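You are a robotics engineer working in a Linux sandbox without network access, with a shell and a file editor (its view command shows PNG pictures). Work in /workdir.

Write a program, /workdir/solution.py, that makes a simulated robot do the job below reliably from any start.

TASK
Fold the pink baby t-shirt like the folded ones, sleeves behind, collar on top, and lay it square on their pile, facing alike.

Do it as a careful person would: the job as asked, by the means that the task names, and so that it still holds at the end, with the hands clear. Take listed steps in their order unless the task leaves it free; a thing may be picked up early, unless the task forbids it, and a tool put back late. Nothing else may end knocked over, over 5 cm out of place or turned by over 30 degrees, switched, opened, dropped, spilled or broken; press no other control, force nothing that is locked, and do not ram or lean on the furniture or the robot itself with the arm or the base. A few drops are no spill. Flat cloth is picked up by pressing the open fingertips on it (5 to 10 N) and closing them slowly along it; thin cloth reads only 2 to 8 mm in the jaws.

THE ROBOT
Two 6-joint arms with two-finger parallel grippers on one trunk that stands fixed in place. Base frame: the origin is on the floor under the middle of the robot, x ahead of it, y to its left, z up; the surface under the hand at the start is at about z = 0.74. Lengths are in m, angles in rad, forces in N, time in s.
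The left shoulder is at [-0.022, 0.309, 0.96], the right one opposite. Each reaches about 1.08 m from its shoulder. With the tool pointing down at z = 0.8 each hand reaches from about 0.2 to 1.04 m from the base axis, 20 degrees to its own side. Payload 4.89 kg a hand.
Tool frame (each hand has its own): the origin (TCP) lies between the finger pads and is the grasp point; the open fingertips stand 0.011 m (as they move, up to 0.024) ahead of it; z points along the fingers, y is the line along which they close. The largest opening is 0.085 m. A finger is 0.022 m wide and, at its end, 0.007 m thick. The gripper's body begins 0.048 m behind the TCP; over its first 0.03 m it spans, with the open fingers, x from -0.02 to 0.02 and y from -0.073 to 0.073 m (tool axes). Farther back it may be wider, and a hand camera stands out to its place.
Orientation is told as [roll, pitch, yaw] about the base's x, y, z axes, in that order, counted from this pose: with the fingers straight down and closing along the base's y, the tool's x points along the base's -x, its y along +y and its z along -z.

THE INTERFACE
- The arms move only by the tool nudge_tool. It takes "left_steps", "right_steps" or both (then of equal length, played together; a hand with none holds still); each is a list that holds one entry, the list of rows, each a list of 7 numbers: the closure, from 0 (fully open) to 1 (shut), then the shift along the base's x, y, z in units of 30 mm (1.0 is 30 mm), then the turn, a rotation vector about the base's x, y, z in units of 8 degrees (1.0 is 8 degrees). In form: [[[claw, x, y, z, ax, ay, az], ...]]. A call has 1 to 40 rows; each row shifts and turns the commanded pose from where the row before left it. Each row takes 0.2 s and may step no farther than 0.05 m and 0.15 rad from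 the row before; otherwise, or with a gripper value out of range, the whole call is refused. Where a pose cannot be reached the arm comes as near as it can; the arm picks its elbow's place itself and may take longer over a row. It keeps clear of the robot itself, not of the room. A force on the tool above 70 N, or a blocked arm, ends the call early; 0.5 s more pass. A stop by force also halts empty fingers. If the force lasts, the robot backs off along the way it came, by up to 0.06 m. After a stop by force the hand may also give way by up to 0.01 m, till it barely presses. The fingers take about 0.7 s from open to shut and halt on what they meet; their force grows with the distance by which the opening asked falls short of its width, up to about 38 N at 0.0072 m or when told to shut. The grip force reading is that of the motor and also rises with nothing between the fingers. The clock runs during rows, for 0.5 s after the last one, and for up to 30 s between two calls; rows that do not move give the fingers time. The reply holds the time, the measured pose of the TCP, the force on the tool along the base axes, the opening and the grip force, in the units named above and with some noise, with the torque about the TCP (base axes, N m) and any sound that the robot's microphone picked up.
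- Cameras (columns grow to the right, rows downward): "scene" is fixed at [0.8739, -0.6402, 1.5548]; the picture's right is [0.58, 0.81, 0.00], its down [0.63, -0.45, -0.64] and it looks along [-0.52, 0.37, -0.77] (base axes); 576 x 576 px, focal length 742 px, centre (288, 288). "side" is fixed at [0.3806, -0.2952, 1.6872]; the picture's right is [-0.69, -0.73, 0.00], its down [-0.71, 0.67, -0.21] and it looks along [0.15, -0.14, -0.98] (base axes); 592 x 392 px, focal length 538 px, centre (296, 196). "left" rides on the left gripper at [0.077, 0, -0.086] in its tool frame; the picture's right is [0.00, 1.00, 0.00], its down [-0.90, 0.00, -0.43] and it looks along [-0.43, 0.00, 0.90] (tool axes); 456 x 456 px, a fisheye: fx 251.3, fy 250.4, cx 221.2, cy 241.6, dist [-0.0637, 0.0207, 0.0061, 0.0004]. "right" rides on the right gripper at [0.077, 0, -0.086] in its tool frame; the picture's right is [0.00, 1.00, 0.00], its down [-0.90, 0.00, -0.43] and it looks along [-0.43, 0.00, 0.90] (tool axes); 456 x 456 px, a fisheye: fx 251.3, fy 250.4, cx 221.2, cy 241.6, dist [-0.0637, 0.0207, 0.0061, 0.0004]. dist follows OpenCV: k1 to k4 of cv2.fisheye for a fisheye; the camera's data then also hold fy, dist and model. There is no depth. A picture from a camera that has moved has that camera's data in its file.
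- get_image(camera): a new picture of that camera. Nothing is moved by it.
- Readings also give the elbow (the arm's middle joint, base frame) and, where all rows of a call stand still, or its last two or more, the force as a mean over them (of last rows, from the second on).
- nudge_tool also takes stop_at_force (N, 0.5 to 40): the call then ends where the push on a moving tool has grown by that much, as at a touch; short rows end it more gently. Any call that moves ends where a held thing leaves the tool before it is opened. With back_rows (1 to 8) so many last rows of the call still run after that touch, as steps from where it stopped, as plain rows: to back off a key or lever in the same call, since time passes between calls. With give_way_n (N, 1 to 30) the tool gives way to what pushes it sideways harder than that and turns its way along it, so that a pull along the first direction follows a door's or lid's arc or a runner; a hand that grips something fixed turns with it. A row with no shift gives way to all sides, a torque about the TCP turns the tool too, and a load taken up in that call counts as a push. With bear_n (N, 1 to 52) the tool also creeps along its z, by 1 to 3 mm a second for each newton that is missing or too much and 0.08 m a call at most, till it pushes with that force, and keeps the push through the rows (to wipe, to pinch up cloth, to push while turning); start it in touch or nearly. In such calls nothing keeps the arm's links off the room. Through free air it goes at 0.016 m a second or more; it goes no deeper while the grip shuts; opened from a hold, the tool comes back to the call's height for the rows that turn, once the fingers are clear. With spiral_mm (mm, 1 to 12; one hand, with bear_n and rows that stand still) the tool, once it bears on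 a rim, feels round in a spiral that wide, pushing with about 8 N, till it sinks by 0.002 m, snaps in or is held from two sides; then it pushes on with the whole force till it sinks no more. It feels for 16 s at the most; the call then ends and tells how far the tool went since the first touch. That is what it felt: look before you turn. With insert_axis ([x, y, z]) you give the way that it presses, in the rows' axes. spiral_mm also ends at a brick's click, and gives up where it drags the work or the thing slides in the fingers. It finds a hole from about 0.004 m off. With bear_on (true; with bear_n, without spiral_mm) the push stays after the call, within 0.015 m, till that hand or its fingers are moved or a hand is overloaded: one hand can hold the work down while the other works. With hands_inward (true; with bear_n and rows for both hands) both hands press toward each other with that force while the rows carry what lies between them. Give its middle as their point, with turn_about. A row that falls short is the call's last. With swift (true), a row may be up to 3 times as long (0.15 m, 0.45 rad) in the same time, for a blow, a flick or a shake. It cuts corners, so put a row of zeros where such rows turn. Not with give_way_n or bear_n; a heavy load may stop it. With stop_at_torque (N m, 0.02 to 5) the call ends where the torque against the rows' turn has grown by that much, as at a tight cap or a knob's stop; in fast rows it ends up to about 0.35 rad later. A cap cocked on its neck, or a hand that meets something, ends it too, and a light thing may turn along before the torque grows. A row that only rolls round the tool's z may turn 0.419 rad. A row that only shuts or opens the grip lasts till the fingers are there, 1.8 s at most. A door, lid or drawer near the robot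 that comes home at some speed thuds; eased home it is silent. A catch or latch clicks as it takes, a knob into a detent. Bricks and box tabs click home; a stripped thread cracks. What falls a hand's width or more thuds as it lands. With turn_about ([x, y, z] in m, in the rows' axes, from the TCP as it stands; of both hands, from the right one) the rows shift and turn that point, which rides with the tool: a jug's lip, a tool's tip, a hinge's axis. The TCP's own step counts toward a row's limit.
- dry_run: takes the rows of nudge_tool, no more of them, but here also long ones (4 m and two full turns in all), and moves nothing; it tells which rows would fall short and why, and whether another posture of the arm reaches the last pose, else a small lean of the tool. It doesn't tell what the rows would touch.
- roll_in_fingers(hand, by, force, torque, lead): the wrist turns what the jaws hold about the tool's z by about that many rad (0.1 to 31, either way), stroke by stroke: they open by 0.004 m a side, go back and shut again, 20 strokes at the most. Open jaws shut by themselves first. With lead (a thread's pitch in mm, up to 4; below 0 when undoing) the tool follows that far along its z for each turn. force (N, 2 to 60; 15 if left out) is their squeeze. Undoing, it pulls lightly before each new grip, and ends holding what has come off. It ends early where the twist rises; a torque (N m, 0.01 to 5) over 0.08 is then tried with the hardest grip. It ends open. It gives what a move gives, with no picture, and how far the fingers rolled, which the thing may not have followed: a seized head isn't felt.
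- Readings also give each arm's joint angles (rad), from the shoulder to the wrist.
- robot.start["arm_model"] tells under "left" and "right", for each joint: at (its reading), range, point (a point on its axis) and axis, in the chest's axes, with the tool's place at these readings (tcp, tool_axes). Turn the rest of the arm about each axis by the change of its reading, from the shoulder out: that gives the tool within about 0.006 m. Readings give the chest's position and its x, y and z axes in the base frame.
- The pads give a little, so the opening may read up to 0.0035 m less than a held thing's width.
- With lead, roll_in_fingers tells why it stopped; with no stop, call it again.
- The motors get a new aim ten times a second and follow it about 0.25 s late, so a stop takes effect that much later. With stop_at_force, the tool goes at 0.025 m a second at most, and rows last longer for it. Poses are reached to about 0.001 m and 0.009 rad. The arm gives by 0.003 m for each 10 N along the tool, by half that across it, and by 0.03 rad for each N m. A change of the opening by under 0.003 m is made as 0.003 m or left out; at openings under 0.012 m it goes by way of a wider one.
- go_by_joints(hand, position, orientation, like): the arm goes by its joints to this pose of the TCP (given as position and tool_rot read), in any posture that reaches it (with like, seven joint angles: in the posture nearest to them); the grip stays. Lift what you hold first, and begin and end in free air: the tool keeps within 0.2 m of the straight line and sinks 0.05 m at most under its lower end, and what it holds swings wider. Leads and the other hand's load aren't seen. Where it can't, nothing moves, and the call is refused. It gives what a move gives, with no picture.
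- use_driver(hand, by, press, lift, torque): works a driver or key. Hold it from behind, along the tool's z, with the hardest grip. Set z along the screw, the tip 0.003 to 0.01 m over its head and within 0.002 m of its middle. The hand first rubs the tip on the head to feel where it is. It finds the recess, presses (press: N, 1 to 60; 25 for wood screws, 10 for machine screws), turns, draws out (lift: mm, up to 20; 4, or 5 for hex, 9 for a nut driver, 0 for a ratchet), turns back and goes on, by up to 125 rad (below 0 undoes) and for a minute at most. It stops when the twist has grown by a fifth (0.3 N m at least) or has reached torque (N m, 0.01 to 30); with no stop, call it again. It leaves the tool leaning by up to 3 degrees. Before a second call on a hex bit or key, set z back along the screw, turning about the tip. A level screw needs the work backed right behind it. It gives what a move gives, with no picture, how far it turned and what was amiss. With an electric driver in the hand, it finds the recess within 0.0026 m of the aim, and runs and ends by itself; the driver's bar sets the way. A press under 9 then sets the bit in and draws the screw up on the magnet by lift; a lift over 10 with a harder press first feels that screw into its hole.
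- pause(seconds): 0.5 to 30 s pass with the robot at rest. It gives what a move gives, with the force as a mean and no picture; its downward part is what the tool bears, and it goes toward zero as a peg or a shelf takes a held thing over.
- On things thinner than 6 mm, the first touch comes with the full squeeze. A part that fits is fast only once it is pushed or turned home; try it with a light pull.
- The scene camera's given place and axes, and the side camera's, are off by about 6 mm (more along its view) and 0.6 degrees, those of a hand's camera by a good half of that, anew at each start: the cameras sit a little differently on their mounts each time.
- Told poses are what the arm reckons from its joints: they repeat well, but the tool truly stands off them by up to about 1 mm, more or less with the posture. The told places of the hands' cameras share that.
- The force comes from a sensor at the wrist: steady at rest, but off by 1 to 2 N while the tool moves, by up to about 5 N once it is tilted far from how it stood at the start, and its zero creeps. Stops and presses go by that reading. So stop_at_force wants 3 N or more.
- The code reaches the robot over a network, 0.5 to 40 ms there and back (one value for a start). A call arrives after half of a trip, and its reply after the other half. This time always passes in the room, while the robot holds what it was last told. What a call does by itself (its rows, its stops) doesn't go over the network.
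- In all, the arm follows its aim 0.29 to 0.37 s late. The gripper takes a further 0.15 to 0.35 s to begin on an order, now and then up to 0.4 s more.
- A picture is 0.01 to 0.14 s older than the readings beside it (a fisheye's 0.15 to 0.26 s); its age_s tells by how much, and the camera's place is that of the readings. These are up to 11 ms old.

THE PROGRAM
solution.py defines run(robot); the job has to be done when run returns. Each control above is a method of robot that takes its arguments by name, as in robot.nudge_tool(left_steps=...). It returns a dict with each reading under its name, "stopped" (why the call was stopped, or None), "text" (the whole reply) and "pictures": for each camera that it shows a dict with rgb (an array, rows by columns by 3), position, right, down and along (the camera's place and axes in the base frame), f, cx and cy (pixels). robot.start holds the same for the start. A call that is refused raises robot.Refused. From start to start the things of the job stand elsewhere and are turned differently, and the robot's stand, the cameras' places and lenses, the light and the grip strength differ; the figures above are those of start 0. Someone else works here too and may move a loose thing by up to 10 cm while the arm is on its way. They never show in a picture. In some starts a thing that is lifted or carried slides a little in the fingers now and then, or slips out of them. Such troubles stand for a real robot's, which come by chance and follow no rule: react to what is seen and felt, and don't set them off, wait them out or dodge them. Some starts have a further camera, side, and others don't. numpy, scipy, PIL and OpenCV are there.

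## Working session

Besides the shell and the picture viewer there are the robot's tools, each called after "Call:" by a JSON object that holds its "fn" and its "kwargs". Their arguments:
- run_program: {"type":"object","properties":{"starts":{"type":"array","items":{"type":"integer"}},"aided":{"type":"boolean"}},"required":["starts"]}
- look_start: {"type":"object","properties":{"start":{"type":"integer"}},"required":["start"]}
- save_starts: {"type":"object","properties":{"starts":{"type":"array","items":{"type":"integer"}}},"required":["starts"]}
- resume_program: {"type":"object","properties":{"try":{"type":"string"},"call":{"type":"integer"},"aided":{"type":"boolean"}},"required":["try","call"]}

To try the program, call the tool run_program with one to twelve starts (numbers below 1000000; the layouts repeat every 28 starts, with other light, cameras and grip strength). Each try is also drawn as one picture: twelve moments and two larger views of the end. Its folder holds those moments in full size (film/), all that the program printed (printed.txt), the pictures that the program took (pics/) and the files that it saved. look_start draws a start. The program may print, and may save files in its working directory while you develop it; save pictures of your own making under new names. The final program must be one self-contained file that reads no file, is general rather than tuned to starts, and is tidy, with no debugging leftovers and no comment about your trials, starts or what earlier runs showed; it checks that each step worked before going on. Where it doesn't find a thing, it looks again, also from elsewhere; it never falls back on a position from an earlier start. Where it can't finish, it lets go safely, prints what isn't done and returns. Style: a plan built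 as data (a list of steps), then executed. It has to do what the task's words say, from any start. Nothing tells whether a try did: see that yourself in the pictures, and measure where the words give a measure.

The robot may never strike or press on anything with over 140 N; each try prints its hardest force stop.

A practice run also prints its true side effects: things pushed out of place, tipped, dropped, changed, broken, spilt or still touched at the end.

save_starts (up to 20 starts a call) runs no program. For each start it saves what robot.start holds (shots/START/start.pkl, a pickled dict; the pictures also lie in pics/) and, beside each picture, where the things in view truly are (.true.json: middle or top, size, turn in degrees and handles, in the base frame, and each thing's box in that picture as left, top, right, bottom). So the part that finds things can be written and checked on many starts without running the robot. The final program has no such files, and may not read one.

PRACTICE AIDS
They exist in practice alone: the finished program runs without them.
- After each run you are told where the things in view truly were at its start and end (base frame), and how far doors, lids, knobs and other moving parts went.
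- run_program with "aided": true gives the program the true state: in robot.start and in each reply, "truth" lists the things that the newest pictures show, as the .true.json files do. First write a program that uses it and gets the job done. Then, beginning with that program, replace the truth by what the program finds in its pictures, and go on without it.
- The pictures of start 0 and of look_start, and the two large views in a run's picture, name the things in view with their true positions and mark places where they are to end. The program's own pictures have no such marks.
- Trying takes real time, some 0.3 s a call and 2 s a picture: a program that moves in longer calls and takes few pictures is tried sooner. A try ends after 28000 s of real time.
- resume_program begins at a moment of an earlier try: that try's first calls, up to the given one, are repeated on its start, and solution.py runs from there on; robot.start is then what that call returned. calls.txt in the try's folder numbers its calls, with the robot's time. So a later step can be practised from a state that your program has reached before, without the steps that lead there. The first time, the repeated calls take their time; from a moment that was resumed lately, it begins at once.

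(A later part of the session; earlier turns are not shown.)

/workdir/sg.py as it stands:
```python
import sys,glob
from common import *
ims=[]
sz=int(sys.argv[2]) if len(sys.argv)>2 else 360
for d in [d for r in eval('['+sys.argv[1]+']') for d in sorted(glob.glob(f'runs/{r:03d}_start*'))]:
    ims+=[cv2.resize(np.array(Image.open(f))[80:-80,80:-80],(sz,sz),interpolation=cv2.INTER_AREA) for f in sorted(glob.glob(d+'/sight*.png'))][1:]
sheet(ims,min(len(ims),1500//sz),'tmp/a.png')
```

Call:
{"fn": "run_program", "kwargs": {"starts": [0,4,11,14,18,2]}}

```text
start 0: the program ran to its end; ended at 134 s after 58 calls; force stops 0; side effects: none; picture: runs/034_start0/film.png
truly, at the start (base frame, m): pink baby t-shirt middle [0.663, -0.352, 0.76], its own corners (two of the hem, then the upper outer ends) [[0.597, -0.389, 0.741], [0.647, -0.428, 0.744], [0.704, -0.456, 0.741], [0.597, -0.271, 0.743]], the middle of its top edge [0.692, -0.365, 0.741], 28% lying open; folded baby t-shirt middle [0.608, -0.139, 0.79], turned -92.0 degrees; folded baby t-shirt middle [0.609, -0.148, 0.77], turned -91.0 degrees; folded baby t-shirt middle [0.615, -0.144, 0.75], turned -94.0 degrees
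truly, at the end (base frame, m): pink baby t-shirt middle [0.598, -0.143, 0.813], its own corners (two of the hem, then the upper outer ends) [[0.671, -0.12, 0.802], [0.655, -0.156, 0.802], [0.619, -0.111, 0.801], [0.621, -0.159, 0.809]], the middle of its top edge [0.686, -0.145, 0.802], 29% lying open; white shipping carton back bottom flap middle [0.534, 0.45, 0.75], turned to 0.0 degrees (shut 90.0, open 0.0); white shipping carton right bottom flap middle [0.538, 0.42, 0.744], turned to -0.0 degrees (shut 90.0, open 0.0); white shipping carton back wall middle [0.62, 0.45, 0.75], turned to 178.0 degrees (shut 90.0, open 0.0); white shipping carton right wall middle [0.62, 0.42, 0.744], turned to 2.0 degrees (shut 90.0, open 0.0); white shipping carton left bottom flap middle [0.538, 0.62, 0.747], turned to 0.0 degrees (shut 90.0, open 0.0); white shipping carton left wall middle [0.62, 0.62, 0.747], turned to 2.0 degrees (shut 90.0, open 0.0); white shipping carton back top flap middle [0.705, 0.45, 0.75], turned to 0.0 degrees (shut 90.0, open 0.0); white shipping carton right top flap middle [0.702, 0.42, 0.744], turned to -0.0 degrees (shut 90.0, open 0.0); red tape gun middle [0.639, 0.214, 0.769], turned 10.0 degrees; folded baby t-shirt middle [0.608, -0.139, 0.79], turned -92.0 degrees
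truly, parts that move: white shipping carton back bottom flap turns from 90 (shut) to 0 (open) degrees: 0 at the start, 0 to 0 on the way, 0 at the end; white shipping carton right bottom flap turns from 90 (shut) to 0 (open) degrees: -0 at the start, -0 to -0 on the way, -0 at the end; white shipping carton back wall turns from 90 (shut) to 0 (open) degrees: 178 at the start, 178 to 178 on the way, 178 at the end; white shipping carton right wall turns from 90 (shut) to 0 (open) degrees: 2 at the start, 2 to 2 on the way, 2 at the end; white shipping carton back top flap turns from 90 (shut) to 0 (open) degrees: 0 at the start, 0 to 0 on the way, 0 at the end; white shipping carton right top flap turns from 90 (shut) to 0 (open) degrees: -0 at the start, -0 to -0 on the way, -0 at the end; white shipping carton left wall turns from 90 (shut) to 0 (open) degrees: 2 at the start, 2 to 2 on the way, 2 at the end; white shipping carton front bottom flap turns from 90 (shut) to 0 (open) degrees: 0 at the start, 0 to 0 on the way, 0 at the end

start 4: the program ran to its end; ended at 143 s after 58 calls; force stops 0; side effects: none; picture: runs/034_start4/film.png
truly, at the start (base frame, m): pink baby t-shirt middle [0.628, -0.402, 0.76], its own corners (two of the hem, then the upper outer ends) [[0.576, -0.457, 0.741], [0.636, -0.479, 0.744], [0.698, -0.489, 0.741], [0.541, -0.344, 0.743]], the middle of its top edge [0.66, -0.406, 0.741], 28% lying open; folded baby t-shirt middle [0.741, -0.119, 0.79], turned -94.0 degrees; folded baby t-shirt middle [0.743, -0.129, 0.77], turned -93.0 degrees; folded baby t-shirt middle [0.748, -0.125, 0.75], turned -95.0 degrees
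truly, at the end (base frame, m): pink baby t-shirt middle [0.724, -0.116, 0.816], its own corners (two of the hem, then the upper outer ends) [[0.772, -0.114, 0.803], [0.785, -0.14, 0.805], [0.743, -0.083, 0.816], [0.742, -0.153, 0.801]], the middle of its top edge [0.82, -0.131, 0.802], 28% lying open; white shipping carton back bottom flap middle [0.534, 0.45, 0.75], turned to 0.0 degrees (shut 90.0, open 0.0); white shipping carton right bottom flap middle [0.538, 0.42, 0.744], turned to -0.0 degrees (shut 90.0, open 0.0); white shipping carton back wall middle [0.62, 0.45, 0.75], turned to 178.0 degrees (shut 90.0, open 0.0); white shipping carton right wall middle [0.62, 0.42, 0.744], turned to 2.0 degrees (shut 90.0, open 0.0); white shipping carton left bottom flap middle [0.538, 0.62, 0.747], turned to 0.0 degrees (shut 90.0, open 0.0); white shipping carton left wall middle [0.62, 0.62, 0.747], turned to 2.0 degrees (shut 90.0, open 0.0); white shipping carton back top flap middle [0.705, 0.45, 0.75], turned to 0.0 degrees (shut 90.0, open 0.0); white shipping carton right top flap middle [0.702, 0.42, 0.744], turned to -0.0 degrees (shut 90.0, open 0.0); red tape gun middle [0.639, 0.214, 0.769], turned 10.0 degrees
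truly, parts that move: white shipping carton back bottom flap turns from 90 (shut) to 0 (open) degrees: 0 at the start, 0 to 0 on the way, 0 at the end; white shipping carton right bottom flap turns from 90 (shut) to 0 (open) degrees: -0 at the start, -0 to -0 on the way, -0 at the end; white shipping carton back wall turns from 90 (shut) to 0 (open) degrees: 178 at the start, 178 to 178 on the way, 178 at the end; white shipping carton right wall turns from 90 (shut) to 0 (open) degrees: 2 at the start, 2 to 2 on the way, 2 at the end; white shipping carton back top flap turns from 90 (shut) to 0 (open) degrees: 0 at the start, 0 to 0 on the way, 0 at the end; white shipping carton right top flap turns from 90 (shut) to 0 (open) degrees: -0 at the start, -0 to -0 on the way, -0 at the end; white shipping carton front bottom flap turns from 90 (shut) to 0 (open) degrees: 0 at the start, 0 to 0 on the way, 0 at the end; white shipping carton left bottom flap turns from 90 (shut) to 0 (open) degrees: 0 at the start, 0 to 0 on the way, 0 at the end

start 11: the program ran to its end; ended at 128 s after 58 calls; force stops 0; side effects: none; picture: runs/034_start11/film.png
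truly, at the start (base frame, m): pink baby t-shirt middle [0.758, -0.114, 0.76], its own corners (two of the hem, then the upper outer ends) [[0.688, -0.143, 0.741], [0.733, -0.188, 0.744], [0.787, -0.222, 0.741], [0.702, -0.026, 0.743]], the middle of its top edge [0.785, -0.131, 0.741], 28% lying open; folded baby t-shirt middle [0.854, 0.266, 0.79], turned -66.0 degrees; folded baby t-shirt middle [0.858, 0.263, 0.77], turned -65.0 degrees; folded baby t-shirt middle [0.861, 0.272, 0.75], turned -68.0 degrees
truly, at the end (base frame, m): pink baby t-shirt middle [0.847, 0.261, 0.812], its own corners (two of the hem, then the upper outer ends) [[0.908, 0.299, 0.802], [0.918, 0.261, 0.807], [0.848, 0.29, 0.809], [0.867, 0.239, 0.801]], the middle of its top edge [0.927, 0.297, 0.806], 29% lying open

start 14: the program ran to its end; ended at 132 s after 58 calls; force stops 0; side effects: none; picture: runs/034_start14/film.png
truly, at the start (base frame, m): pink baby t-shirt middle [0.721, -0.369, 0.76], its own corners (two of the hem, then the upper outer ends) [[0.659, -0.413, 0.741], [0.713, -0.446, 0.744], [0.773, -0.468, 0.741], [0.647, -0.295, 0.743]], the middle of its top edge [0.752, -0.379, 0.741], 28% lying open; folded baby t-shirt middle [0.648, -0.103, 0.79], turned -118.0 degrees; folded baby t-shirt middle [0.645, -0.114, 0.77], turned -117.0 degrees; folded baby t-shirt middle [0.653, -0.11, 0.75], turned -120.0 degrees
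truly, at the end (base frame, m): pink baby t-shirt middle [0.641, -0.102, 0.817], its own corners (two of the hem, then the upper outer ends) [[0.717, -0.126, 0.802], [0.703, -0.152, 0.802], [0.659, -0.066, 0.801], [0.636, -0.126, 0.83]], the middle of its top edge [0.706, -0.152, 0.813], 24% lying open; white shipping carton back bottom flap middle [0.584, 0.4, 0.75], turned to 0.0 degrees (shut 90.0, open 0.0); white shipping carton right bottom flap middle [0.588, 0.37, 0.744], turned to -0.0 degrees (shut 90.0, open 0.0); white shipping carton front bottom flap middle [0.584, 0.54, 0.741], turned to 0.0 degrees (shut 90.0, open 0.0); white shipping carton left bottom flap middle [0.588, 0.57, 0.747], turned to 0.0 degrees (shut 90.0, open 0.0); white shipping carton back wall middle [0.67, 0.4, 0.75], turned to 178.0 degrees (shut 90.0, open 0.0); white shipping carton right wall middle [0.67, 0.37, 0.744], turned to 2.0 degrees (shut 90.0, open 0.0); white shipping carton left wall middle [0.67, 0.57, 0.747], turned to 2.0 degrees (shut 90.0, open 0.0)
truly, parts that move: white shipping carton back bottom flap turns from 90 (shut) to 0 (open) degrees: 0 at the start, 0 to 0 on the way, 0 at the end; white shipping carton right bottom flap turns from 90 (shut) to 0 (open) degrees: -0 at the start, -0 to -0 on the way, -0 at the end; white shipping carton back wall turns from 90 (shut) to 0 (open) degrees: 178 at the start, 178 to 178 on the way, 178 at the end; white shipping carton right wall turns from 90 (shut) to 0 (open) degrees: 2 at the start, 2 to 2 on the way, 2 at the end; white shipping carton left wall turns from 90 (shut) to 0 (open) degrees: 2 at the start, 2 to 2 on the way, 2 at the end; white shipping carton left bottom flap turns from 90 (shut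) to 0 (open) degrees: 0 at the start, 0 to 0 on the way, 0 at the end; white shipping carton front bottom flap turns from 90 (shut) to 0 (open) degrees: 0 at the start, 0 to 0 on the way, 0 at the end

start 18: the program ran to its end; ended at 133 s after 58 calls; force stops 0; side effects: none; picture: runs/034_start18/film.png
truly, at the start (base frame, m): pink baby t-shirt middle [0.747, -0.421, 0.76], its own corners (two of the hem, then the upper outer ends) [[0.687, -0.468, 0.741], [0.743, -0.499, 0.744], [0.804, -0.517, 0.741], [0.67, -0.351, 0.743]], the middle of its top edge [0.778, -0.43, 0.741], 28% lying open; folded baby t-shirt middle [0.804, -0.017, 0.79], turned -75.0 degrees; folded baby t-shirt middle [0.808, -0.019, 0.77], turned -74.0 degrees; folded baby t-shirt middle [0.812, -0.011, 0.75], turned -77.0 degrees; red tape gun middle [0.739, 0.214, 0.769], turned 10.0 degrees
truly, at the end (base frame, m): pink baby t-shirt middle [0.801, -0.024, 0.815], its own corners (two of the hem, then the upper outer ends) [[0.861, 0.004, 0.802], [0.858, -0.004, 0.803], [0.806, 0.018, 0.801], [0.818, -0.047, 0.811]], the middle of its top edge [0.893, -0.009, 0.801], 27% lying open; white shipping carton back bottom flap middle [0.634, 0.45, 0.75], turned to 0.0 degrees (shut 90.0, open 0.0); white shipping carton right bottom flap middle [0.638, 0.42, 0.744], turned to -0.0 degrees (shut 90.0, open 0.0); white shipping carton front bottom flap middle [0.634, 0.59, 0.741], turned to 0.0 degrees (shut 90.0, open 0.0); white shipping carton left bottom flap middle [0.638, 0.62, 0.747], turned to 0.0 degrees (shut 90.0, open 0.0); white shipping carton back wall middle [0.72, 0.45, 0.75], turned to 178.0 degrees (shut 90.0, open 0.0); white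 shipping carton right wall middle [0.72, 0.42, 0.744], turned to 2.0 degrees (shut 90.0, open 0.0)
truly, parts that move: white shipping carton back bottom flap turns from 90 (shut) to 0 (open) degrees: 0 at the start, 0 to 0 on the way, 0 at the end; white shipping carton right bottom flap turns from 90 (shut) to 0 (open) degrees: -0 at the start, -0 to -0 on the way, -0 at the end; white shipping carton front bottom flap turns from 90 (shut) to 0 (open) degrees: 0 at the start, 0 to 0 on the way, 0 at the end; white shipping carton left bottom flap turns from 90 (shut) to 0 (open) degrees: 0 at the start, 0 to 0 on the way, 0 at the end; white shipping carton back wall turns from 90 (shut) to 0 (open) degrees: 178 at the start, 178 to 178 on the way, 178 at the end; white shipping carton right wall turns from 90 (shut) to 0 (open) degrees: 2 at the start, 2 to 2 on the way, 2 at the end; white shipping carton back top flap turns from 90 (shut) to 0 (open) degrees: 0 at the start, 0 to 0 on the way, 0 at the end

start 2: the program ran to its end; ended at 145 s after 58 calls; force stops 0; side effects: none; picture: runs/034_start2/film.png
truly, at the start (base frame, m): pink baby t-shirt middle [0.621, -0.143, 0.76], its own corners (two of the hem, then the upper outer ends) [[0.583, -0.208, 0.741], [0.647, -0.216, 0.744], [0.71, -0.21, 0.741], [0.523, -0.106, 0.743]], the middle of its top edge [0.653, -0.139, 0.741], 28% lying open; folded baby t-shirt middle [0.714, 0.207, 0.79], turned -107.0 degrees; folded baby t-shirt middle [0.713, 0.19, 0.77], turned -105.0 degrees; folded baby t-shirt middle [0.719, 0.195, 0.75], turned -108.0 degrees
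truly, at the end (base frame, m): pink baby t-shirt middle [0.704, 0.215, 0.813], its own corners (two of the hem, then the upper outer ends) [[0.775, 0.214, 0.802], [0.77, 0.179, 0.801], [0.729, 0.249, 0.809], [0.71, 0.176, 0.801]], the middle of its top edge [0.791, 0.187, 0.802], 28% lying open; red tape gun middle [0.589, 0.464, 0.769], turned 10.0 degrees; white shipping carton right bottom flap middle [0.488, 0.67, 0.744], turned to -0.0 degrees (shut 90.0, open 0.0); white shipping carton back bottom flap middle [0.485, 0.7, 0.75], turned to 0.0 degrees (shut 90.0, open 0.0); white shipping carton right wall middle [0.57, 0.67, 0.744], turned to 2.0 degrees (shut 90.0, open 0.0)
truly, parts that move: white shipping carton right bottom flap turns from 90 (shut) to 0 (open) degrees: -0 at the start, -0 to -0 on the way, -0 at the end; white shipping carton back bottom flap turns from 90 (shut) to 0 (open) degrees: 0 at the start, 0 to 0 on the way, 0 at the end; white shipping carton right wall turns from 90 (shut) to 0 (open) degrees: 2 at the start, 2 to 2 on the way, 2 at the end
```

```bash
cd /workdir && cat ends.py && python ends.py 34 && for s in 0 4 11 14 18 2; do echo == $s; grep -E "ROUTE|SIGHT|PILE|hover|TEXT|Trouble|not" runs/034_start$s/log.txt; cat runs/034_start$s/printed.txt; done
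```

```text
import sys,glob,re,os
from common import *
from base import *
ds=[d for run in eval('['+sys.argv[1]+']') for d in sorted(glob.glob(f'runs/{run:03d}_start*'),key=lambda d:int(d.split('start')[1]))]
ims=[];lab=[];sc=[]
for d in ds:
    s=int(d.split('start')[1])
    T=[t for t in truth(s%28) if 'folded' in t['name']]
    t=max(T,key=lambda t:t['centre'][2]) if T else dict(centre=[.914,.274,.79],yaw=-135)
    F=Frame(np.array(t['centre'][:2]),np.radians(t['yaw']+90))
    p=loadpic(sorted(glob.glob(d+'/pics/*_left.png'))[-1])
    ss,nn=np.meshgrid(np.arange(.13,-.13,-.001),np.arange(.13,-.13,-.001),indexing='ij')
    P=F.at(ss,nn);uv=project(p,np.dstack([P,np.full(ss.shape,.81)]))
    im=cv2.remap(p['rgb'],uv,None,cv2.INTER_CUBIC)
    cv2.rectangle(im,(130-81,130-89),(130+81,130+89),(0,0,255),1)
    v=TopView(p,Grid(F.origin,.25,.001),.81);S=largest_patch(pink_cells(v),v.grid,.01)
    if S:
        m=S.distance(P)<0
        if m.any():
            w=lambda a:(lambda x:(int(1000*x.min()),int(1000*x.max())) if len(x) else None)(nn[(abs(ss-a)<.0006)&m])
            print(s,'s',int(1000*ss[m].min()),int(1000*ss[m].max()),'n',int(1000*nn[m].min()),int(1000*nn[m].max()),'n@-.07',w(-.07),'@0',w(0),'@.04',w(.04))
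    ims.append(im);lab.append(s)
sheet(ims,6,'tmp/a.png',lab)
0 s -98 86 n -90 81 n@-.07 (-88, 73) @0 (-89, 78) @.04 (-89, 79)
2 s -96 91 n -73 86 n@-.07 (-71, 78) @0 (-72, 83) @.04 (-69, 84)
4 s -91 88 n -83 73 n@-.07 (-77, 66) @0 (-82, 71) @.04 (-81, 72)
11 s -96 86 n -88 79 n@-.07 (-87, 74) @0 (-87, 77) @.04 (-87, 78)
14 s -91 84 n -77 68 n@-.07 (-62, 60) @0 (-72, 67) @.04 (-76, 64)
18 s -85 95 n -85 62 n@-.07 (-84, 53) @0 (-83, 60) @.04 (-82, 60)
== 0
PILE [ 0.6037 -0.1403] -1.8 0.8 0.00290768701385241
SIGHT 1 centre [ 0.657 -0.356] area 0.0263 white 0.00000
ROUTE spread it by the cuffs: cost 0.59 own 0.13 target [ 0.509 -0.506] 15 lean pinch [0. 0.] max [19.  0.] end [3. 0.] gap 0.031
   hover left 0.0
   hover right 0.0
SIGHT 2 centre [ 0.61  -0.481] area 0.0650 white 0.00044 hem 4.5 (0.494 -0.521 19)
ROUTE lay it flat by the hem: cost 0.94 own 0.38 target [ 0.498 -0.55 ] 30 lean pinch [7. 0.] max [38.  5.] end [11.  0.] gap 0.066
   hover left 0.0
   hover right 0.003
SIGHT 3 centre [ 0.631 -0.466] area 0.0875 white 0.00134 hem 5.3 (0.493 -0.553 30) flat 8.4 (0.490 -0.555 31)
ROUTE fold the lower half behind: cost 0.74 own 0.31 target [ 0.779 -0.054] 30 lean pinch [14.  0.] max [24. 33.] end [0. 0.] gap 0.064
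   hover left 0.0
   hover right 0.0
PILE [ 0.604  -0.1403] -1.9 0.8 0.0030295146283024223
SIGHT 4 centre [ 0.845 -0.018] area 0.0479 white 0.00184 hem 21.0 (0.939 -0.042 -170) half 8.6 (0.777 -0.058 30)
ROUTE fold the sleeves behind, onto the pile: cost 0.46 own 0.46 target [ 0.517 -0.137] -2 lean pinch [10. 11.] max [36. 11.] end [19. 11.] gap 0.026
   hover left 0.014
   hover right 0.0
== 4
PILE [ 0.742  -0.1226] -3.5 0.796 0.0030292158433694568
SIGHT 1 centre [ 0.624 -0.407] area 0.0263 white 0.00000
ROUTE spread it by the cuffs: cost 0.66 own 0.44 target [ 0.544 -0.491] 30 lean pinch [11. 11.] max [24. 11.] end [ 0. 11.] gap 0.020
   hover left 0.0
   hover right 0.0
SIGHT 2 centre [ 0.635 -0.443] area 0.0624 white 0.00000 hem 5.0 (0.536 -0.509 34)
ROUTE lay it flat by the hem: cost 0.67 own 0.33 target [ 0.518 -0.53 ] 30 lean pinch [9. 0.] max [38.  9.] end [9. 0.] gap 0.057
   hover left 0.0
   hover right 0.0
SIGHT 3 centre [ 0.653 -0.445] area 0.0889 white 0.00153 hem 4.7 (0.512 -0.536 32) flat 5.4 (0.512 -0.536 32)
ROUTE fold the lower half behind: cost 1.15 own 0.20 target [ 0.459 -0.281] 0 lean pinch [11.  0.] max [19.  0.] end [0. 0.] gap 0.064
   hover left 0.0
   hover right 0.0
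PILE [ 0.7418 -0.1223] -3.4 0.796 0.003032051518559456
SIGHT 4 centre [ 0.54  -0.286] area 0.0505 white 0.00139 hem 22.2 (0.614 -0.226 -163) half 5.7 (0.460 -0.284 0)
ROUTE fold the sleeves behind, onto the pile: cost 0.90 own 0.90 target [ 0.655 -0.117] -3 lean pinch [29.  0.] max [29.  0.] end [29.  0.] gap 0.025
   hover left 0.0
   hover right 0.0
== 11
PILE [0.8496 0.259 ] 24.8 0.8 0.003104938335425686
SIGHT 1 centre [ 0.751 -0.114] area 0.0274 white 0.00000
ROUTE spread it by the cuffs: cost 0.23 own 0.05 target [ 0.58  -0.079] 0 lean pinch [0. 0.] max [0. 0.] end [0. 0.] gap 0.072
   hover left 0.0
   hover right 0.0
SIGHT 2 centre [ 0.689 -0.083] area 0.0668 white 0.00008 hem 1.5 (0.566 -0.097 5)
ROUTE lay it flat by the hem: cost 0.18 own 0.12 target [ 0.551 -0.092] 0 lean pinch [0. 0.] max [28. 14.] end [0. 0.] gap 0.083
   hover left 0.0
   hover right 0.0
SIGHT 3 centre [ 0.712 -0.095] area 0.0914 white 0.00107 hem 2.5 (0.544 -0.093 -0) flat 4.9 (0.544 -0.093 -1)
ROUTE fold the lower half behind: cost 0.62 own 0.05 target [0.619 0.006] 30 lean pinch [0. 0.] max [0. 5.] end [0. 0.] gap 0.064
   hover left 0.001
   hover right 0.001
PILE [0.8494 0.2588] 25.0 0.8 0.0032339577461825684
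SIGHT 4 centre [0.688 0.035] area 0.0509 white 0.00120 hem 26.3 (0.612 -0.001 30) half 5.6 (0.614 0.000 30)
ROUTE fold the sleeves behind, onto the pile: cost 0.53 own 0.53 target [0.771 0.222] 25 lean pinch [11. 11.] max [21. 35.] end [ 7. 14.] gap 0.027
   hover left 0.001
   hover right 0.062
== 14
PILE [ 0.6469 -0.1059] -28.0 0.79 0.0029685750826756703
SIGHT 1 centre [ 0.72  -0.371] area 0.0265 white 0.00000
ROUTE spread it by the cuffs: cost 0.95 own 0.29 target [ 0.584 -0.511] 30 lean pinch [14.  0.] max [28.  0.] end [0. 0.] gap 0.042
   hover left 0.0
   hover right 0.0
SIGHT 2 centre [ 0.678 -0.449] area 0.0649 white 0.00002 hem 4.6 (0.582 -0.526 38)
ROUTE lay it flat by the hem: cost 1.14 own 0.59 target [ 0.491 -0.432] 0 lean pinch [16.  0.] max [74.  5.] end [11.  0.] gap 0.075
   hover left 0.0
   hover right 0.0
SIGHT 3 centre [ 0.65  -0.436] area 0.0868 white 0.00115 hem 5.9 (0.486 -0.430 -2) flat 8.6 (0.483 -0.430 -2)
ROUTE fold the lower half behind: cost 1.05 own 0.44 target [ 0.499 -0.401] 0 lean pinch [18.  0.] max [24.  0.] end [0. 0.] gap 0.064
   hover left 0.0
   hover right 0.0
PILE [ 0.6468 -0.1058] -28.3 0.79 0.0028125494979321956
SIGHT 4 centre [ 0.573 -0.404] area 0.0483 white 0.00115 hem 25.3 (0.642 -0.477 160) half 8.8 (0.655 -0.380 -178)
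ROUTE fold the sleeves behind, onto the pile: cost 0.58 own 0.58 target [ 0.57  -0.065] -28 lean pinch [19. 11.] max [40. 11.] end [19. 11.] gap 0.032
   hover left 0.0
   hover right 0.001
== 18
PILE [ 0.808 -0.023] 15.2 0.788 0.004099357161670923
SIGHT 1 centre [ 0.739 -0.424] area 0.0270 white 0.00000
ROUTE spread it by the cuffs: cost 1.59 own 1.36 target [ 0.665 -0.411] 45 lean pinch [36.  0.] max [42.  0.] end [11.  0.] gap 0.037
   hover left 0.0
   hover right 0.0
SIGHT 2 centre [ 0.74  -0.333] area 0.0650 white 0.00002 hem 4.6 (0.664 -0.429 50)
ROUTE lay it flat by the hem: cost 0.61 own 0.30 target [ 0.598 -0.43 ] 30 lean pinch [9. 0.] max [38. 24.] end [0. 0.] gap 0.049
   hover left 0.0
   hover right 0.0
SIGHT 3 centre [ 0.741 -0.357] area 0.0924 white 0.00129 hem 4.3 (0.591 -0.436 30) flat 4.0 (0.591 -0.436 30)
ROUTE fold the lower half behind: cost 0.75 own 0.12 target [ 0.619 -0.334] 30 lean pinch [7. 0.] max [19.  0.] end [0. 0.] gap 0.064
   hover left 0.0
   hover right 0.0
PILE [ 0.8082 -0.0229] 15.3 0.788 0.004003481127554551
SIGHT 4 centre [ 0.692 -0.299] area 0.0499 white 0.00131 hem 20.4 (0.615 -0.336 30) half 8.7 (0.623 -0.343 30)
ROUTE fold the sleeves behind, onto the pile: cost 0.64 own 0.64 target [ 0.724 -0.046] 15 lean pinch [ 5. 19.] max [46. 19.] end [ 9. 19.] gap 0.029
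   hover left 0.0
   hover right 0.0
== 2
PILE [0.7157 0.2078] -16.4 0.796 0.0032079227633657866
SIGHT 1 centre [ 0.62  -0.146] area 0.0274 white 0.00000
ROUTE spread it by the cuffs: cost 0.22 own 0.16 target [ 0.469 -0.146] 15 lean pinch [ 0. 11.] max [ 0. 11.] end [ 0. 11.] gap 0.047
   hover left 0.0
   hover right 0.0
SIGHT 2 centre [ 0.565 -0.12 ] area 0.0665 white 0.00000 hem 4.4 (0.449 -0.167 20)
ROUTE lay it flat by the hem: cost 0.11 own 0.05 target [ 0.44  -0.152] 15 lean pinch [0. 0.] max [0. 0.] end [0. 0.] gap 0.077
   hover left 0.003
   hover right 0.002
SIGHT 3 centre [ 0.585 -0.114] area 0.0874 white 0.00126 hem 4.0 (0.429 -0.159 17) flat 9.6 (0.425 -0.160 16)
ROUTE fold the lower half behind: cost 0.62 own 0.05 target [0.439 0.019] 0 lean pinch [0. 0.] max [0. 0.] end [0. 0.] gap 0.064
   hover left 0.003
   hover right 0.0
PILE [0.7153 0.2076] -16.1 0.796 0.002986654432490468
SIGHT 4 centre [0.525 0.024] area 0.0501 white 0.00103 hem 19.5 (0.598 0.090 -160) half 8.2 (0.443 0.017 -1)
ROUTE fold the sleeves behind, onto the pile: cost 0.54 own 0.54 target [0.632 0.232] -16 lean pinch [11. 11.] max [11. 38.] end [11.  9.] gap 0.021
   hover left 0.0
   hover right 0.0
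```

View /workdir/tmp/a.png

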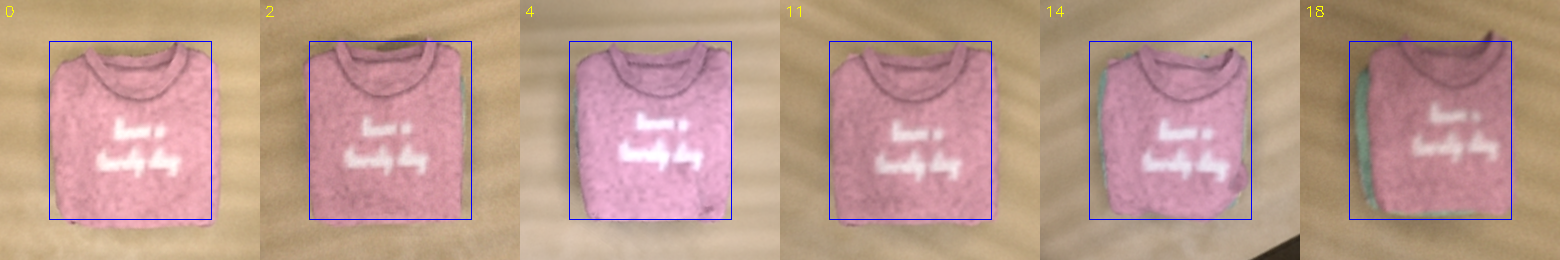

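```bash
cd /workdir && cat sc.py && python sc.py 34 2 300
```

```text
import sys,glob,subprocess,re
from common import *
runs=sys.argv[1];k=int(sys.argv[2]);H=100;S=int(sys.argv[3]) if len(sys.argv)>3 else 260
ims=[]
for r in eval('['+runs+']'):
  subprocess.run(['python','ends.py',str(r)]);E=np.array(Image.open('tmp/a.png'))
  for j,d in enumerate(sorted(glob.glob(f'runs/{r:03d}_start*'),key=lambda d:int(d.split('start')[1]))):
    s=int(d.split('start')[1]);T=[t for t in truth(s%28) if 'folded' in t['name']];c=T[0]['centre'][:2] if T else [.914,.274]
    print(r,s,' '.join(x for x in re.findall(r'o=([0-9.]+)',open(d+'/log.txt').read()) if float(x)<.02)[-70:])
    for f in sorted(glob.glob(d+'/pics/*scene.png'))[-k:]:
        p=loadpic(f);u=np.clip(proj(p,[*c,.87])[0].astype(int),H,576-H)
        ims.append(cv2.resize(np.clip(p['rgb'][u[1]-H:u[1]+H,u[0]-H:u[0]+H]*1.2,0,255).astype('u1'),(S,S),interpolation=cv2.INTER_CUBIC))
    ims.append(cv2.resize(E[j//6*260:j//6*260+260,j%6*260:j%6*260+260],(S,S)))
sheet(ims,k+1,'tmp/a.png')
0 s -98 86 n -90 81 n@-.07 (-88, 73) @0 (-89, 78) @.04 (-89, 79)
2 s -96 91 n -73 86 n@-.07 (-71, 78) @0 (-72, 83) @.04 (-69, 84)
4 s -91 88 n -83 73 n@-.07 (-77, 66) @0 (-82, 71) @.04 (-81, 72)
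11 s -96 86 n -88 79 n@-.07 (-87, 74) @0 (-87, 77) @.04 (-87, 78)
14 s -91 84 n -77 68 n@-.07 (-62, 60) @0 (-72, 67) @.04 (-76, 64)
18 s -85 95 n -85 62 n@-.07 (-84, 53) @0 (-83, 60) @.04 (-82, 60)
34 0  0.0033 0.0036 0.0033 0.0036 0.0043 0.0043 0.0043 0.0036 0.0043 0.0036
34 2  0.0036 0.0036 0.0036 0.0036 0.0084 0.0068 0.0051 0.0065 0.0051 0.0061
34 4 76 0.0036 0.004 0.0036 0.004 0.0076 0.0084 0.0036 0.0044 0.0036 0.0044
34 11 6 0.0036 0.0036 0.0036 0.0036 0.0076 0.0052 0.0048 0.0044 0.0044 0.004
34 14  0.0031 0.0031 0.0031 0.0031 0.0039 0.0053 0.0036 0.0053 0.0036 0.0053
34 18  0.0036 0.0032 0.0036 0.0032 0.0088 0.0064 0.0052 0.0056 0.0052 0.0052
```

View /workdir/tmp/a.png

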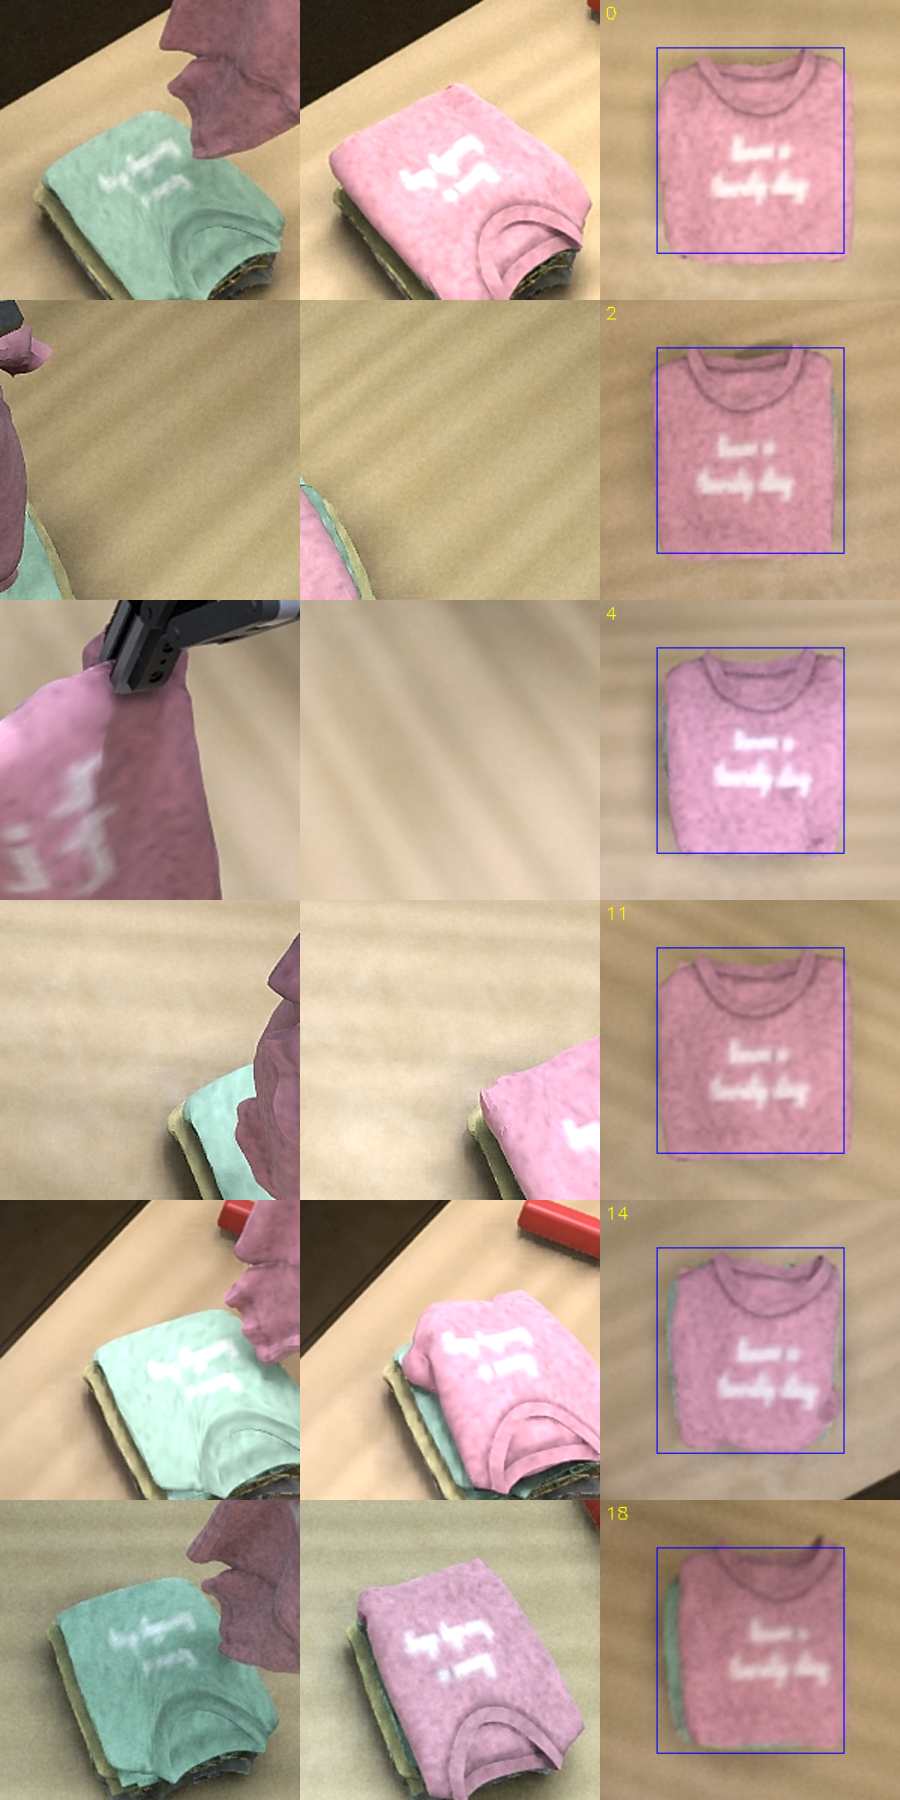

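```bash
cd /workdir && grep -A7 "ROUTE fold the" runs/034_start14/log.txt | cut -c1-260; cat tmp/p4.py; cat tmp/raw.py | head -60
```

```text
ROUTE fold the lower half behind: cost 1.05 own 0.44 target [ 0.499 -0.401] 0 lean pinch [18.  0.] max [24.  0.] end [0. 0.] gap 0.064
   call 19 rows t=73.2 wall=357 | l [0.658, -0.33, 0.811, -1.597, -0.008, -0.312] F=[0.2, -0.4, -0.1] o=0.0361 | r [0.652, -0.541, 0.81, 1.537, 0.002, 0.003] F=[-0.3, 0.6, -0.3] o=0.0361 
   hover left 0.0
   hover right 0.0
   call 3 rows t=74.6 wall=364 | l [0.659, -0.332, 0.745, -1.604, -0.01, -0.314] F=[0.2, -0.2, 1.0] o=0.0361 | r [0.652, -0.541, 0.745, 1.537, 0.0, 0.003] F=[-0.1, 0.5, 0.2] o=0.0361 
   call 10 rows t=83.4 wall=499 | l [0.659, -0.333, 0.745, -1.605, -0.007, -0.321] F=[1.1, -1.9, 7.9] o=0.0031 | r [0.652, -0.541, 0.742, 1.536, 0.005, 0.005] F=[1.2, 0.1, 7.5] o=0.0073 
   call 13 rows t=86.7 wall=524 | l [0.683, -0.296, 0.965, -1.574, 0.21, -0.242] F=[0.4, -1.1, -0.3] o=0.0031 | r [0.683, -0.506, 0.967, 1.573, -0.003, 0.002] F=[-0.6, 0.2, -0.3] o=0.0031 
   call 14 rows t=90.2 wall=555 | l [0.514, -0.296, 0.749, -1.569, -0.002, -0.003] F=[0.6, -0.4, 1.5] o=0.0031 | r [0.514, -0.507, 0.749, 1.572, 0.002, -0.004] F=[0.4, 0.8, 1.6] o=0.0031 
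--
ROUTE fold the sleeves behind, onto the pile: cost 0.58 own 0.58 target [ 0.57  -0.065] -28 lean pinch [19. 11.] max [40. 11.] end [19. 11.] gap 0.032
   call 18 rows t=104.5 wall=602 | l [0.51, -0.319, 0.81, 0.043, 0.326, 0.012] F=[0.1, -0.6, -0.3] o=0.0353 | r [0.632, -0.315, 0.81, 0.042, -0.199, -0.008] F=[-1.0, 0.4, -0.3] o=0.0361 
   hover left 0.0
   hover right 0.001
   call 3 rows t=105.9 wall=611 | l [0.512, -0.321, 0.746, 0.034, 0.335, 0.014] F=[-0.2, 0.0, 2.8] o=0.0356 | r [0.632, -0.317, 0.746, 0.033, -0.204, -0.007] F=[-0.8, -0.7, 0.3] o=0.0361 
   call 10 rows t=110.0 wall=665 | l [0.512, -0.322, 0.747, 0.033, 0.34, 0.011] F=[0.5, -0.1, 7.5] o=0.0039 | r [0.631, -0.317, 0.745, 0.039, -0.202, -0.008] F=[-1.2, -0.9, 6.7] o=0.0053 
   call 26 rows t=115.8 wall=727 | l [0.625, -0.008, 1.086, -0.489, 0.288, -0.151] F=[1.2, -1.3, -0.7] o=0.0036 | r [0.731, -0.066, 1.086, -0.496, -0.175, 0.095] F=[-1.3, 0.4, -0.3] o=0.0053 
   call 25 rows t=121.5 wall=793 | l [0.617, -0.024, 0.81, -0.497, 0.29, -0.162] F=[-1.3, -3.9, 9.2] o=0.0036 | r [0.724, -0.081, 0.808, -0.497, -0.177, 0.091] F=[-2.4, -2.2, 4.1] o=0.0053 
from env import *
step=PLAN[3]
for s in range(28):
    pile=true_pile(s);c=pile.frame.at(.087)
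    out=[]
    for side in (1.,-1.):
        best=None
        for ang in (pile.frame.angle+d for d in (0,.5,-.5,1,-1)):
            F=Frame(np.array([.6,c[1]-.3 if c[1]>0 else c[1]+.3])-.087*unit(ang),ang)
            r=best_route(step,plain_hold(step,F,side),pile.frame,pile)
            if r and (best is None or r.cost<best.cost): best=r
        out.append('   ---   ' if best is None else '%.2f max %s end %s'%(best.cost,np.degrees(norm(best.poses[-8:,:,4:]).max(0)).astype(int),np.degrees(norm(best.poses[-2,:,4:])).astype(int)))
    print(s,c,'%.0f'%np.degrees(pile.frame.angle),'dist',[round(norm(c-BASE[h][:2]),2).item() for h in HANDS],'heap',true_heap(s),*out,sep='  ')


def raw_route(job, frame, path, splay=0.0, pleat=None, frames=None):
    """path: rows of (s0,n0,z0,s1,n1,z1) in frame; first row is the pinch."""
    path = np.array(path, float)
    path = np.vstack([path[0] + [0, 0, .065, 0, 0, .065], path]).reshape(-1, 2, 3)
    frames = [frame] * len(path) if frames is None else [frames[0]] + frames
    places = np.array([f.at(p[:, 0], p[:, 1]) for f, p in zip(frames, path)])
    heights = TABLE_Z + path[..., 2]
    out0 = heading(places[0] - places[0, ::-1]) if pleat is None else frame.angle + np.array(pleat)
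    line = np.unwrap(heading(places[:, 0] - places[:, 1]))
    outward = out0 + (line - line[0])[:, None] * (pleat is None)
    routes = []
    for order in ((0, 1), (1, 0)):
        d = places[:, order[0]] - places[:, order[1]]
        if (d[:, 1] < -0.5 * norm(d)).any(): continue
        for sp in (splay, splay + 0.2, splay + 0.35):
            opts = [hand_routes(h, places[:, k], heights[:, k], outward[:, k], sp, job.pile) for h, k in zip(HANDS, order)]
            for l, r in product(*opts):
                gap = arm_gap(l.poses, r.poses).min()
                if gap > 0.01: routes.append(Route(l.cost + r.cost + 5 * max(0.04 - gap, 0), np.stack([l.poses, r.poses], 1)))
    return min(routes, key=lambda r: r.cost).poses


def raw_pinch(hands, ready):
    claws = {h: [r] * 3 + list(np.linspace(r, 1, 5)[1:-1]) + [1.0] * 4 for h, r in zip(HANDS, np.broadcast_to(ready, 2).tolist())}
    hands.call({hand: [[claw, 0, 0, -0.002, 0, 0, 0] for claw in claws[hand]] for hand in HANDS}, bear_n=7)
    hands.claw = dict.fromkeys(HANDS, 1.0); hands.told = dict(hands.claw)


def raw_do(job, poses, ready=0.58, tail=1, release=0.65, shots=(), approach=True, step=GENTLE):
    hands = job.hands
    if approach:
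        hands.claw = dict(zip(HANDS, np.broadcast_to(ready, 2).tolist()))
        job.travel(*poses[0])
    hands.follow([Way(*poses[1], GENTLE)])
    raw_pinch(hands, ready)
    k = 2
    for stop in list(shots) + [len(poses) - tail]:
        hands.follow([Way(*p, step) for p in poses[k:stop]]); k = stop
        hands.picture('scene')
    hands.grip(release)
    if tail: hands.follow([Way(*p, GENTLE) for p in poses[k:]])


def new_job(robot, pile, angle):
    job = Job.__new__(Job)
    job.hands = Hands(robot); job.fixed_cameras = ['scene']; job.survey = []
    job.pile = Pile(Frame(np.array(pile) - 0.087 * unit(np.radians(angle)), np.radians(angle)), 0.8)
    return job


def arc(P, E, z1=0.014):
    P, E = np.array(P, float), np.array(E, float)
    D = norm(E - P); d = (E - P) / D[:, None]
    rows = [np.column_stack([P + k * (E - P), 0.005 + k * (z1 - 0.005) + h * D]).ravel() for k, h in ((0, 0), (.2, .27), (.5, .45), (.8, .27), (1, 0))]
    return rows + [np.column_stack([E + 0.025 * d, [z1 + 0.012] * 2]).ravel(), np.column_stack([E + 0.035 * d, [0.07] * 2]).ravel()]
```

```bash
cd /workdir && for s in 0 11 2 4 18; do grep -A7 "ROUTE fold the sl" runs/034_start$s/log.txt | grep -E "call (10|2[0-9]) rows" | tail -3| cut -c1-260; echo; done; python sg.py 34 250
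```

```text
   call 10 rows t=112.2 wall=666 | l [0.859, 0.084, 0.747, -2.618, -0.153, -0.092] F=[-0.7, -0.8, 6.6] o=0.0043 | r [0.757, 0.025, 0.745, 0.52, 0.182, 0.102] F=[1.0, -2.3, 7.8] o=0.0043 
   call 22 rows t=117.3 wall=761 | l [0.662, -0.067, 1.097, -3.176, -0.134, -0.142] F=[-0.1, 0.1, 0.1] o=0.0043 | r [0.541, -0.063, 1.096, -0.036, 0.192, -0.007] F=[0.7, 0.2, 0.0] o=0.0036 
   call 25 rows t=123.1 wall=883 | l [0.663, -0.081, 0.816, -3.177, -0.33, 0.013] F=[-1.2, -1.7, 0.7] o=0.0043 | r [0.541, -0.078, 0.817, -0.035, 0.202, -0.005] F=[0.6, -0.5, 1.2] o=0.0036 

   call 10 rows t=107.2 wall=736 | l [0.774, 0.009, 0.746, -2.614, -0.172, -0.1] F=[-0.8, 0.1, 7.7] o=0.0076 | r [0.67, -0.05, 0.745, 0.524, 0.176, 0.099] F=[0.7, -0.9, 5.5] o=0.0052 
   call 22 rows t=112.3 wall=838 | l [0.932, 0.215, 1.096, -2.706, 0.298, -0.196] F=[-1.6, -1.3, 0.5] o=0.0048 | r [0.821, 0.163, 1.096, 0.435, 0.439, 0.284] F=[0.0, 0.8, -0.3] o=0.0044 
   call 25 rows t=118.0 wall=962 | l [0.926, 0.228, 0.818, -2.708, -0.032, -0.118] F=[-0.1, -0.4, 0.0] o=0.0044 | r [0.816, 0.177, 0.817, 0.439, 0.223, 0.116] F=[-0.3, 0.5, 0.4] o=0.004 

   call 25 rows t=112.5 wall=705 | l [0.464, -0.052, 0.809, -0.005, 0.201, 0.002] F=[-0.5, -0.9, 0.3] o=0.0352 | r [0.586, -0.053, 0.81, 3.128, -0.204, 0.003] F=[-0.4, -0.2, -0.2] o=0.0359 
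   call 10 rows t=122.8 wall=821 | l [0.465, -0.053, 0.746, -0.013, 0.204, -0.007] F=[1.0, -2.5, 6.8] o=0.0084 | r [0.585, -0.054, 0.745, 3.136, -0.197, 0.004] F=[0.2, 1.1, 6.6] o=0.0068 
   call 25 rows t=133.9 wall=931 | l [0.636, 0.168, 0.813, -0.284, 0.191, -0.05] F=[0.7, 0.9, 3.3] o=0.0051 | r [0.752, 0.134, 0.813, 2.858, -0.113, 0.116] F=[-0.7, 0.4, 1.1] o=0.0061 

   call 10 rows t=117.9 wall=738 | l [0.483, -0.351, 0.748, 0.009, 0.506, -0.005] F=[0.6, -1.8, 7.8] o=0.0076 | r [0.604, -0.35, 0.745, 0.0, 0.005, 0.003] F=[-0.5, 0.1, 7.4] o=0.0084 
   call 25 rows t=128.0 wall=841 | l [0.673, -0.179, 0.813, -0.068, 0.496, -0.025] F=[0.6, 0.7, 0.6] o=0.0036 | r [0.794, -0.185, 0.813, -0.063, 0.007, 0.002] F=[0.1, 0.6, -0.2] o=0.0044 

   call 10 rows t=109.5 wall=718 | l [0.704, -0.198, 0.744, -2.609, -0.064, -0.046] F=[-1.0, 0.6, 8.5] o=0.0088 | r [0.599, -0.258, 0.746, 0.54, 0.295, 0.169] F=[-0.1, 0.8, 6.6] o=0.0064 
   call 26 rows t=115.3 wall=818 | l [0.842, 0.065, 1.083, -2.873, 0.104, -0.183] F=[0.2, -0.5, -0.6] o=0.0052 | r [0.725, 0.032, 1.084, 0.27, 0.308, 0.09] F=[-0.6, 0.3, -0.5] o=0.0056 
   call 25 rows t=121.0 wall=891 | l [0.846, 0.051, 0.808, -2.873, -0.146, -0.077] F=[0.7, -2.1, 5.6] o=0.0052 | r [0.73, 0.017, 0.81, 0.259, 0.325, 0.081] F=[0.7, -3.1, 9.6] o=0.0052 
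```

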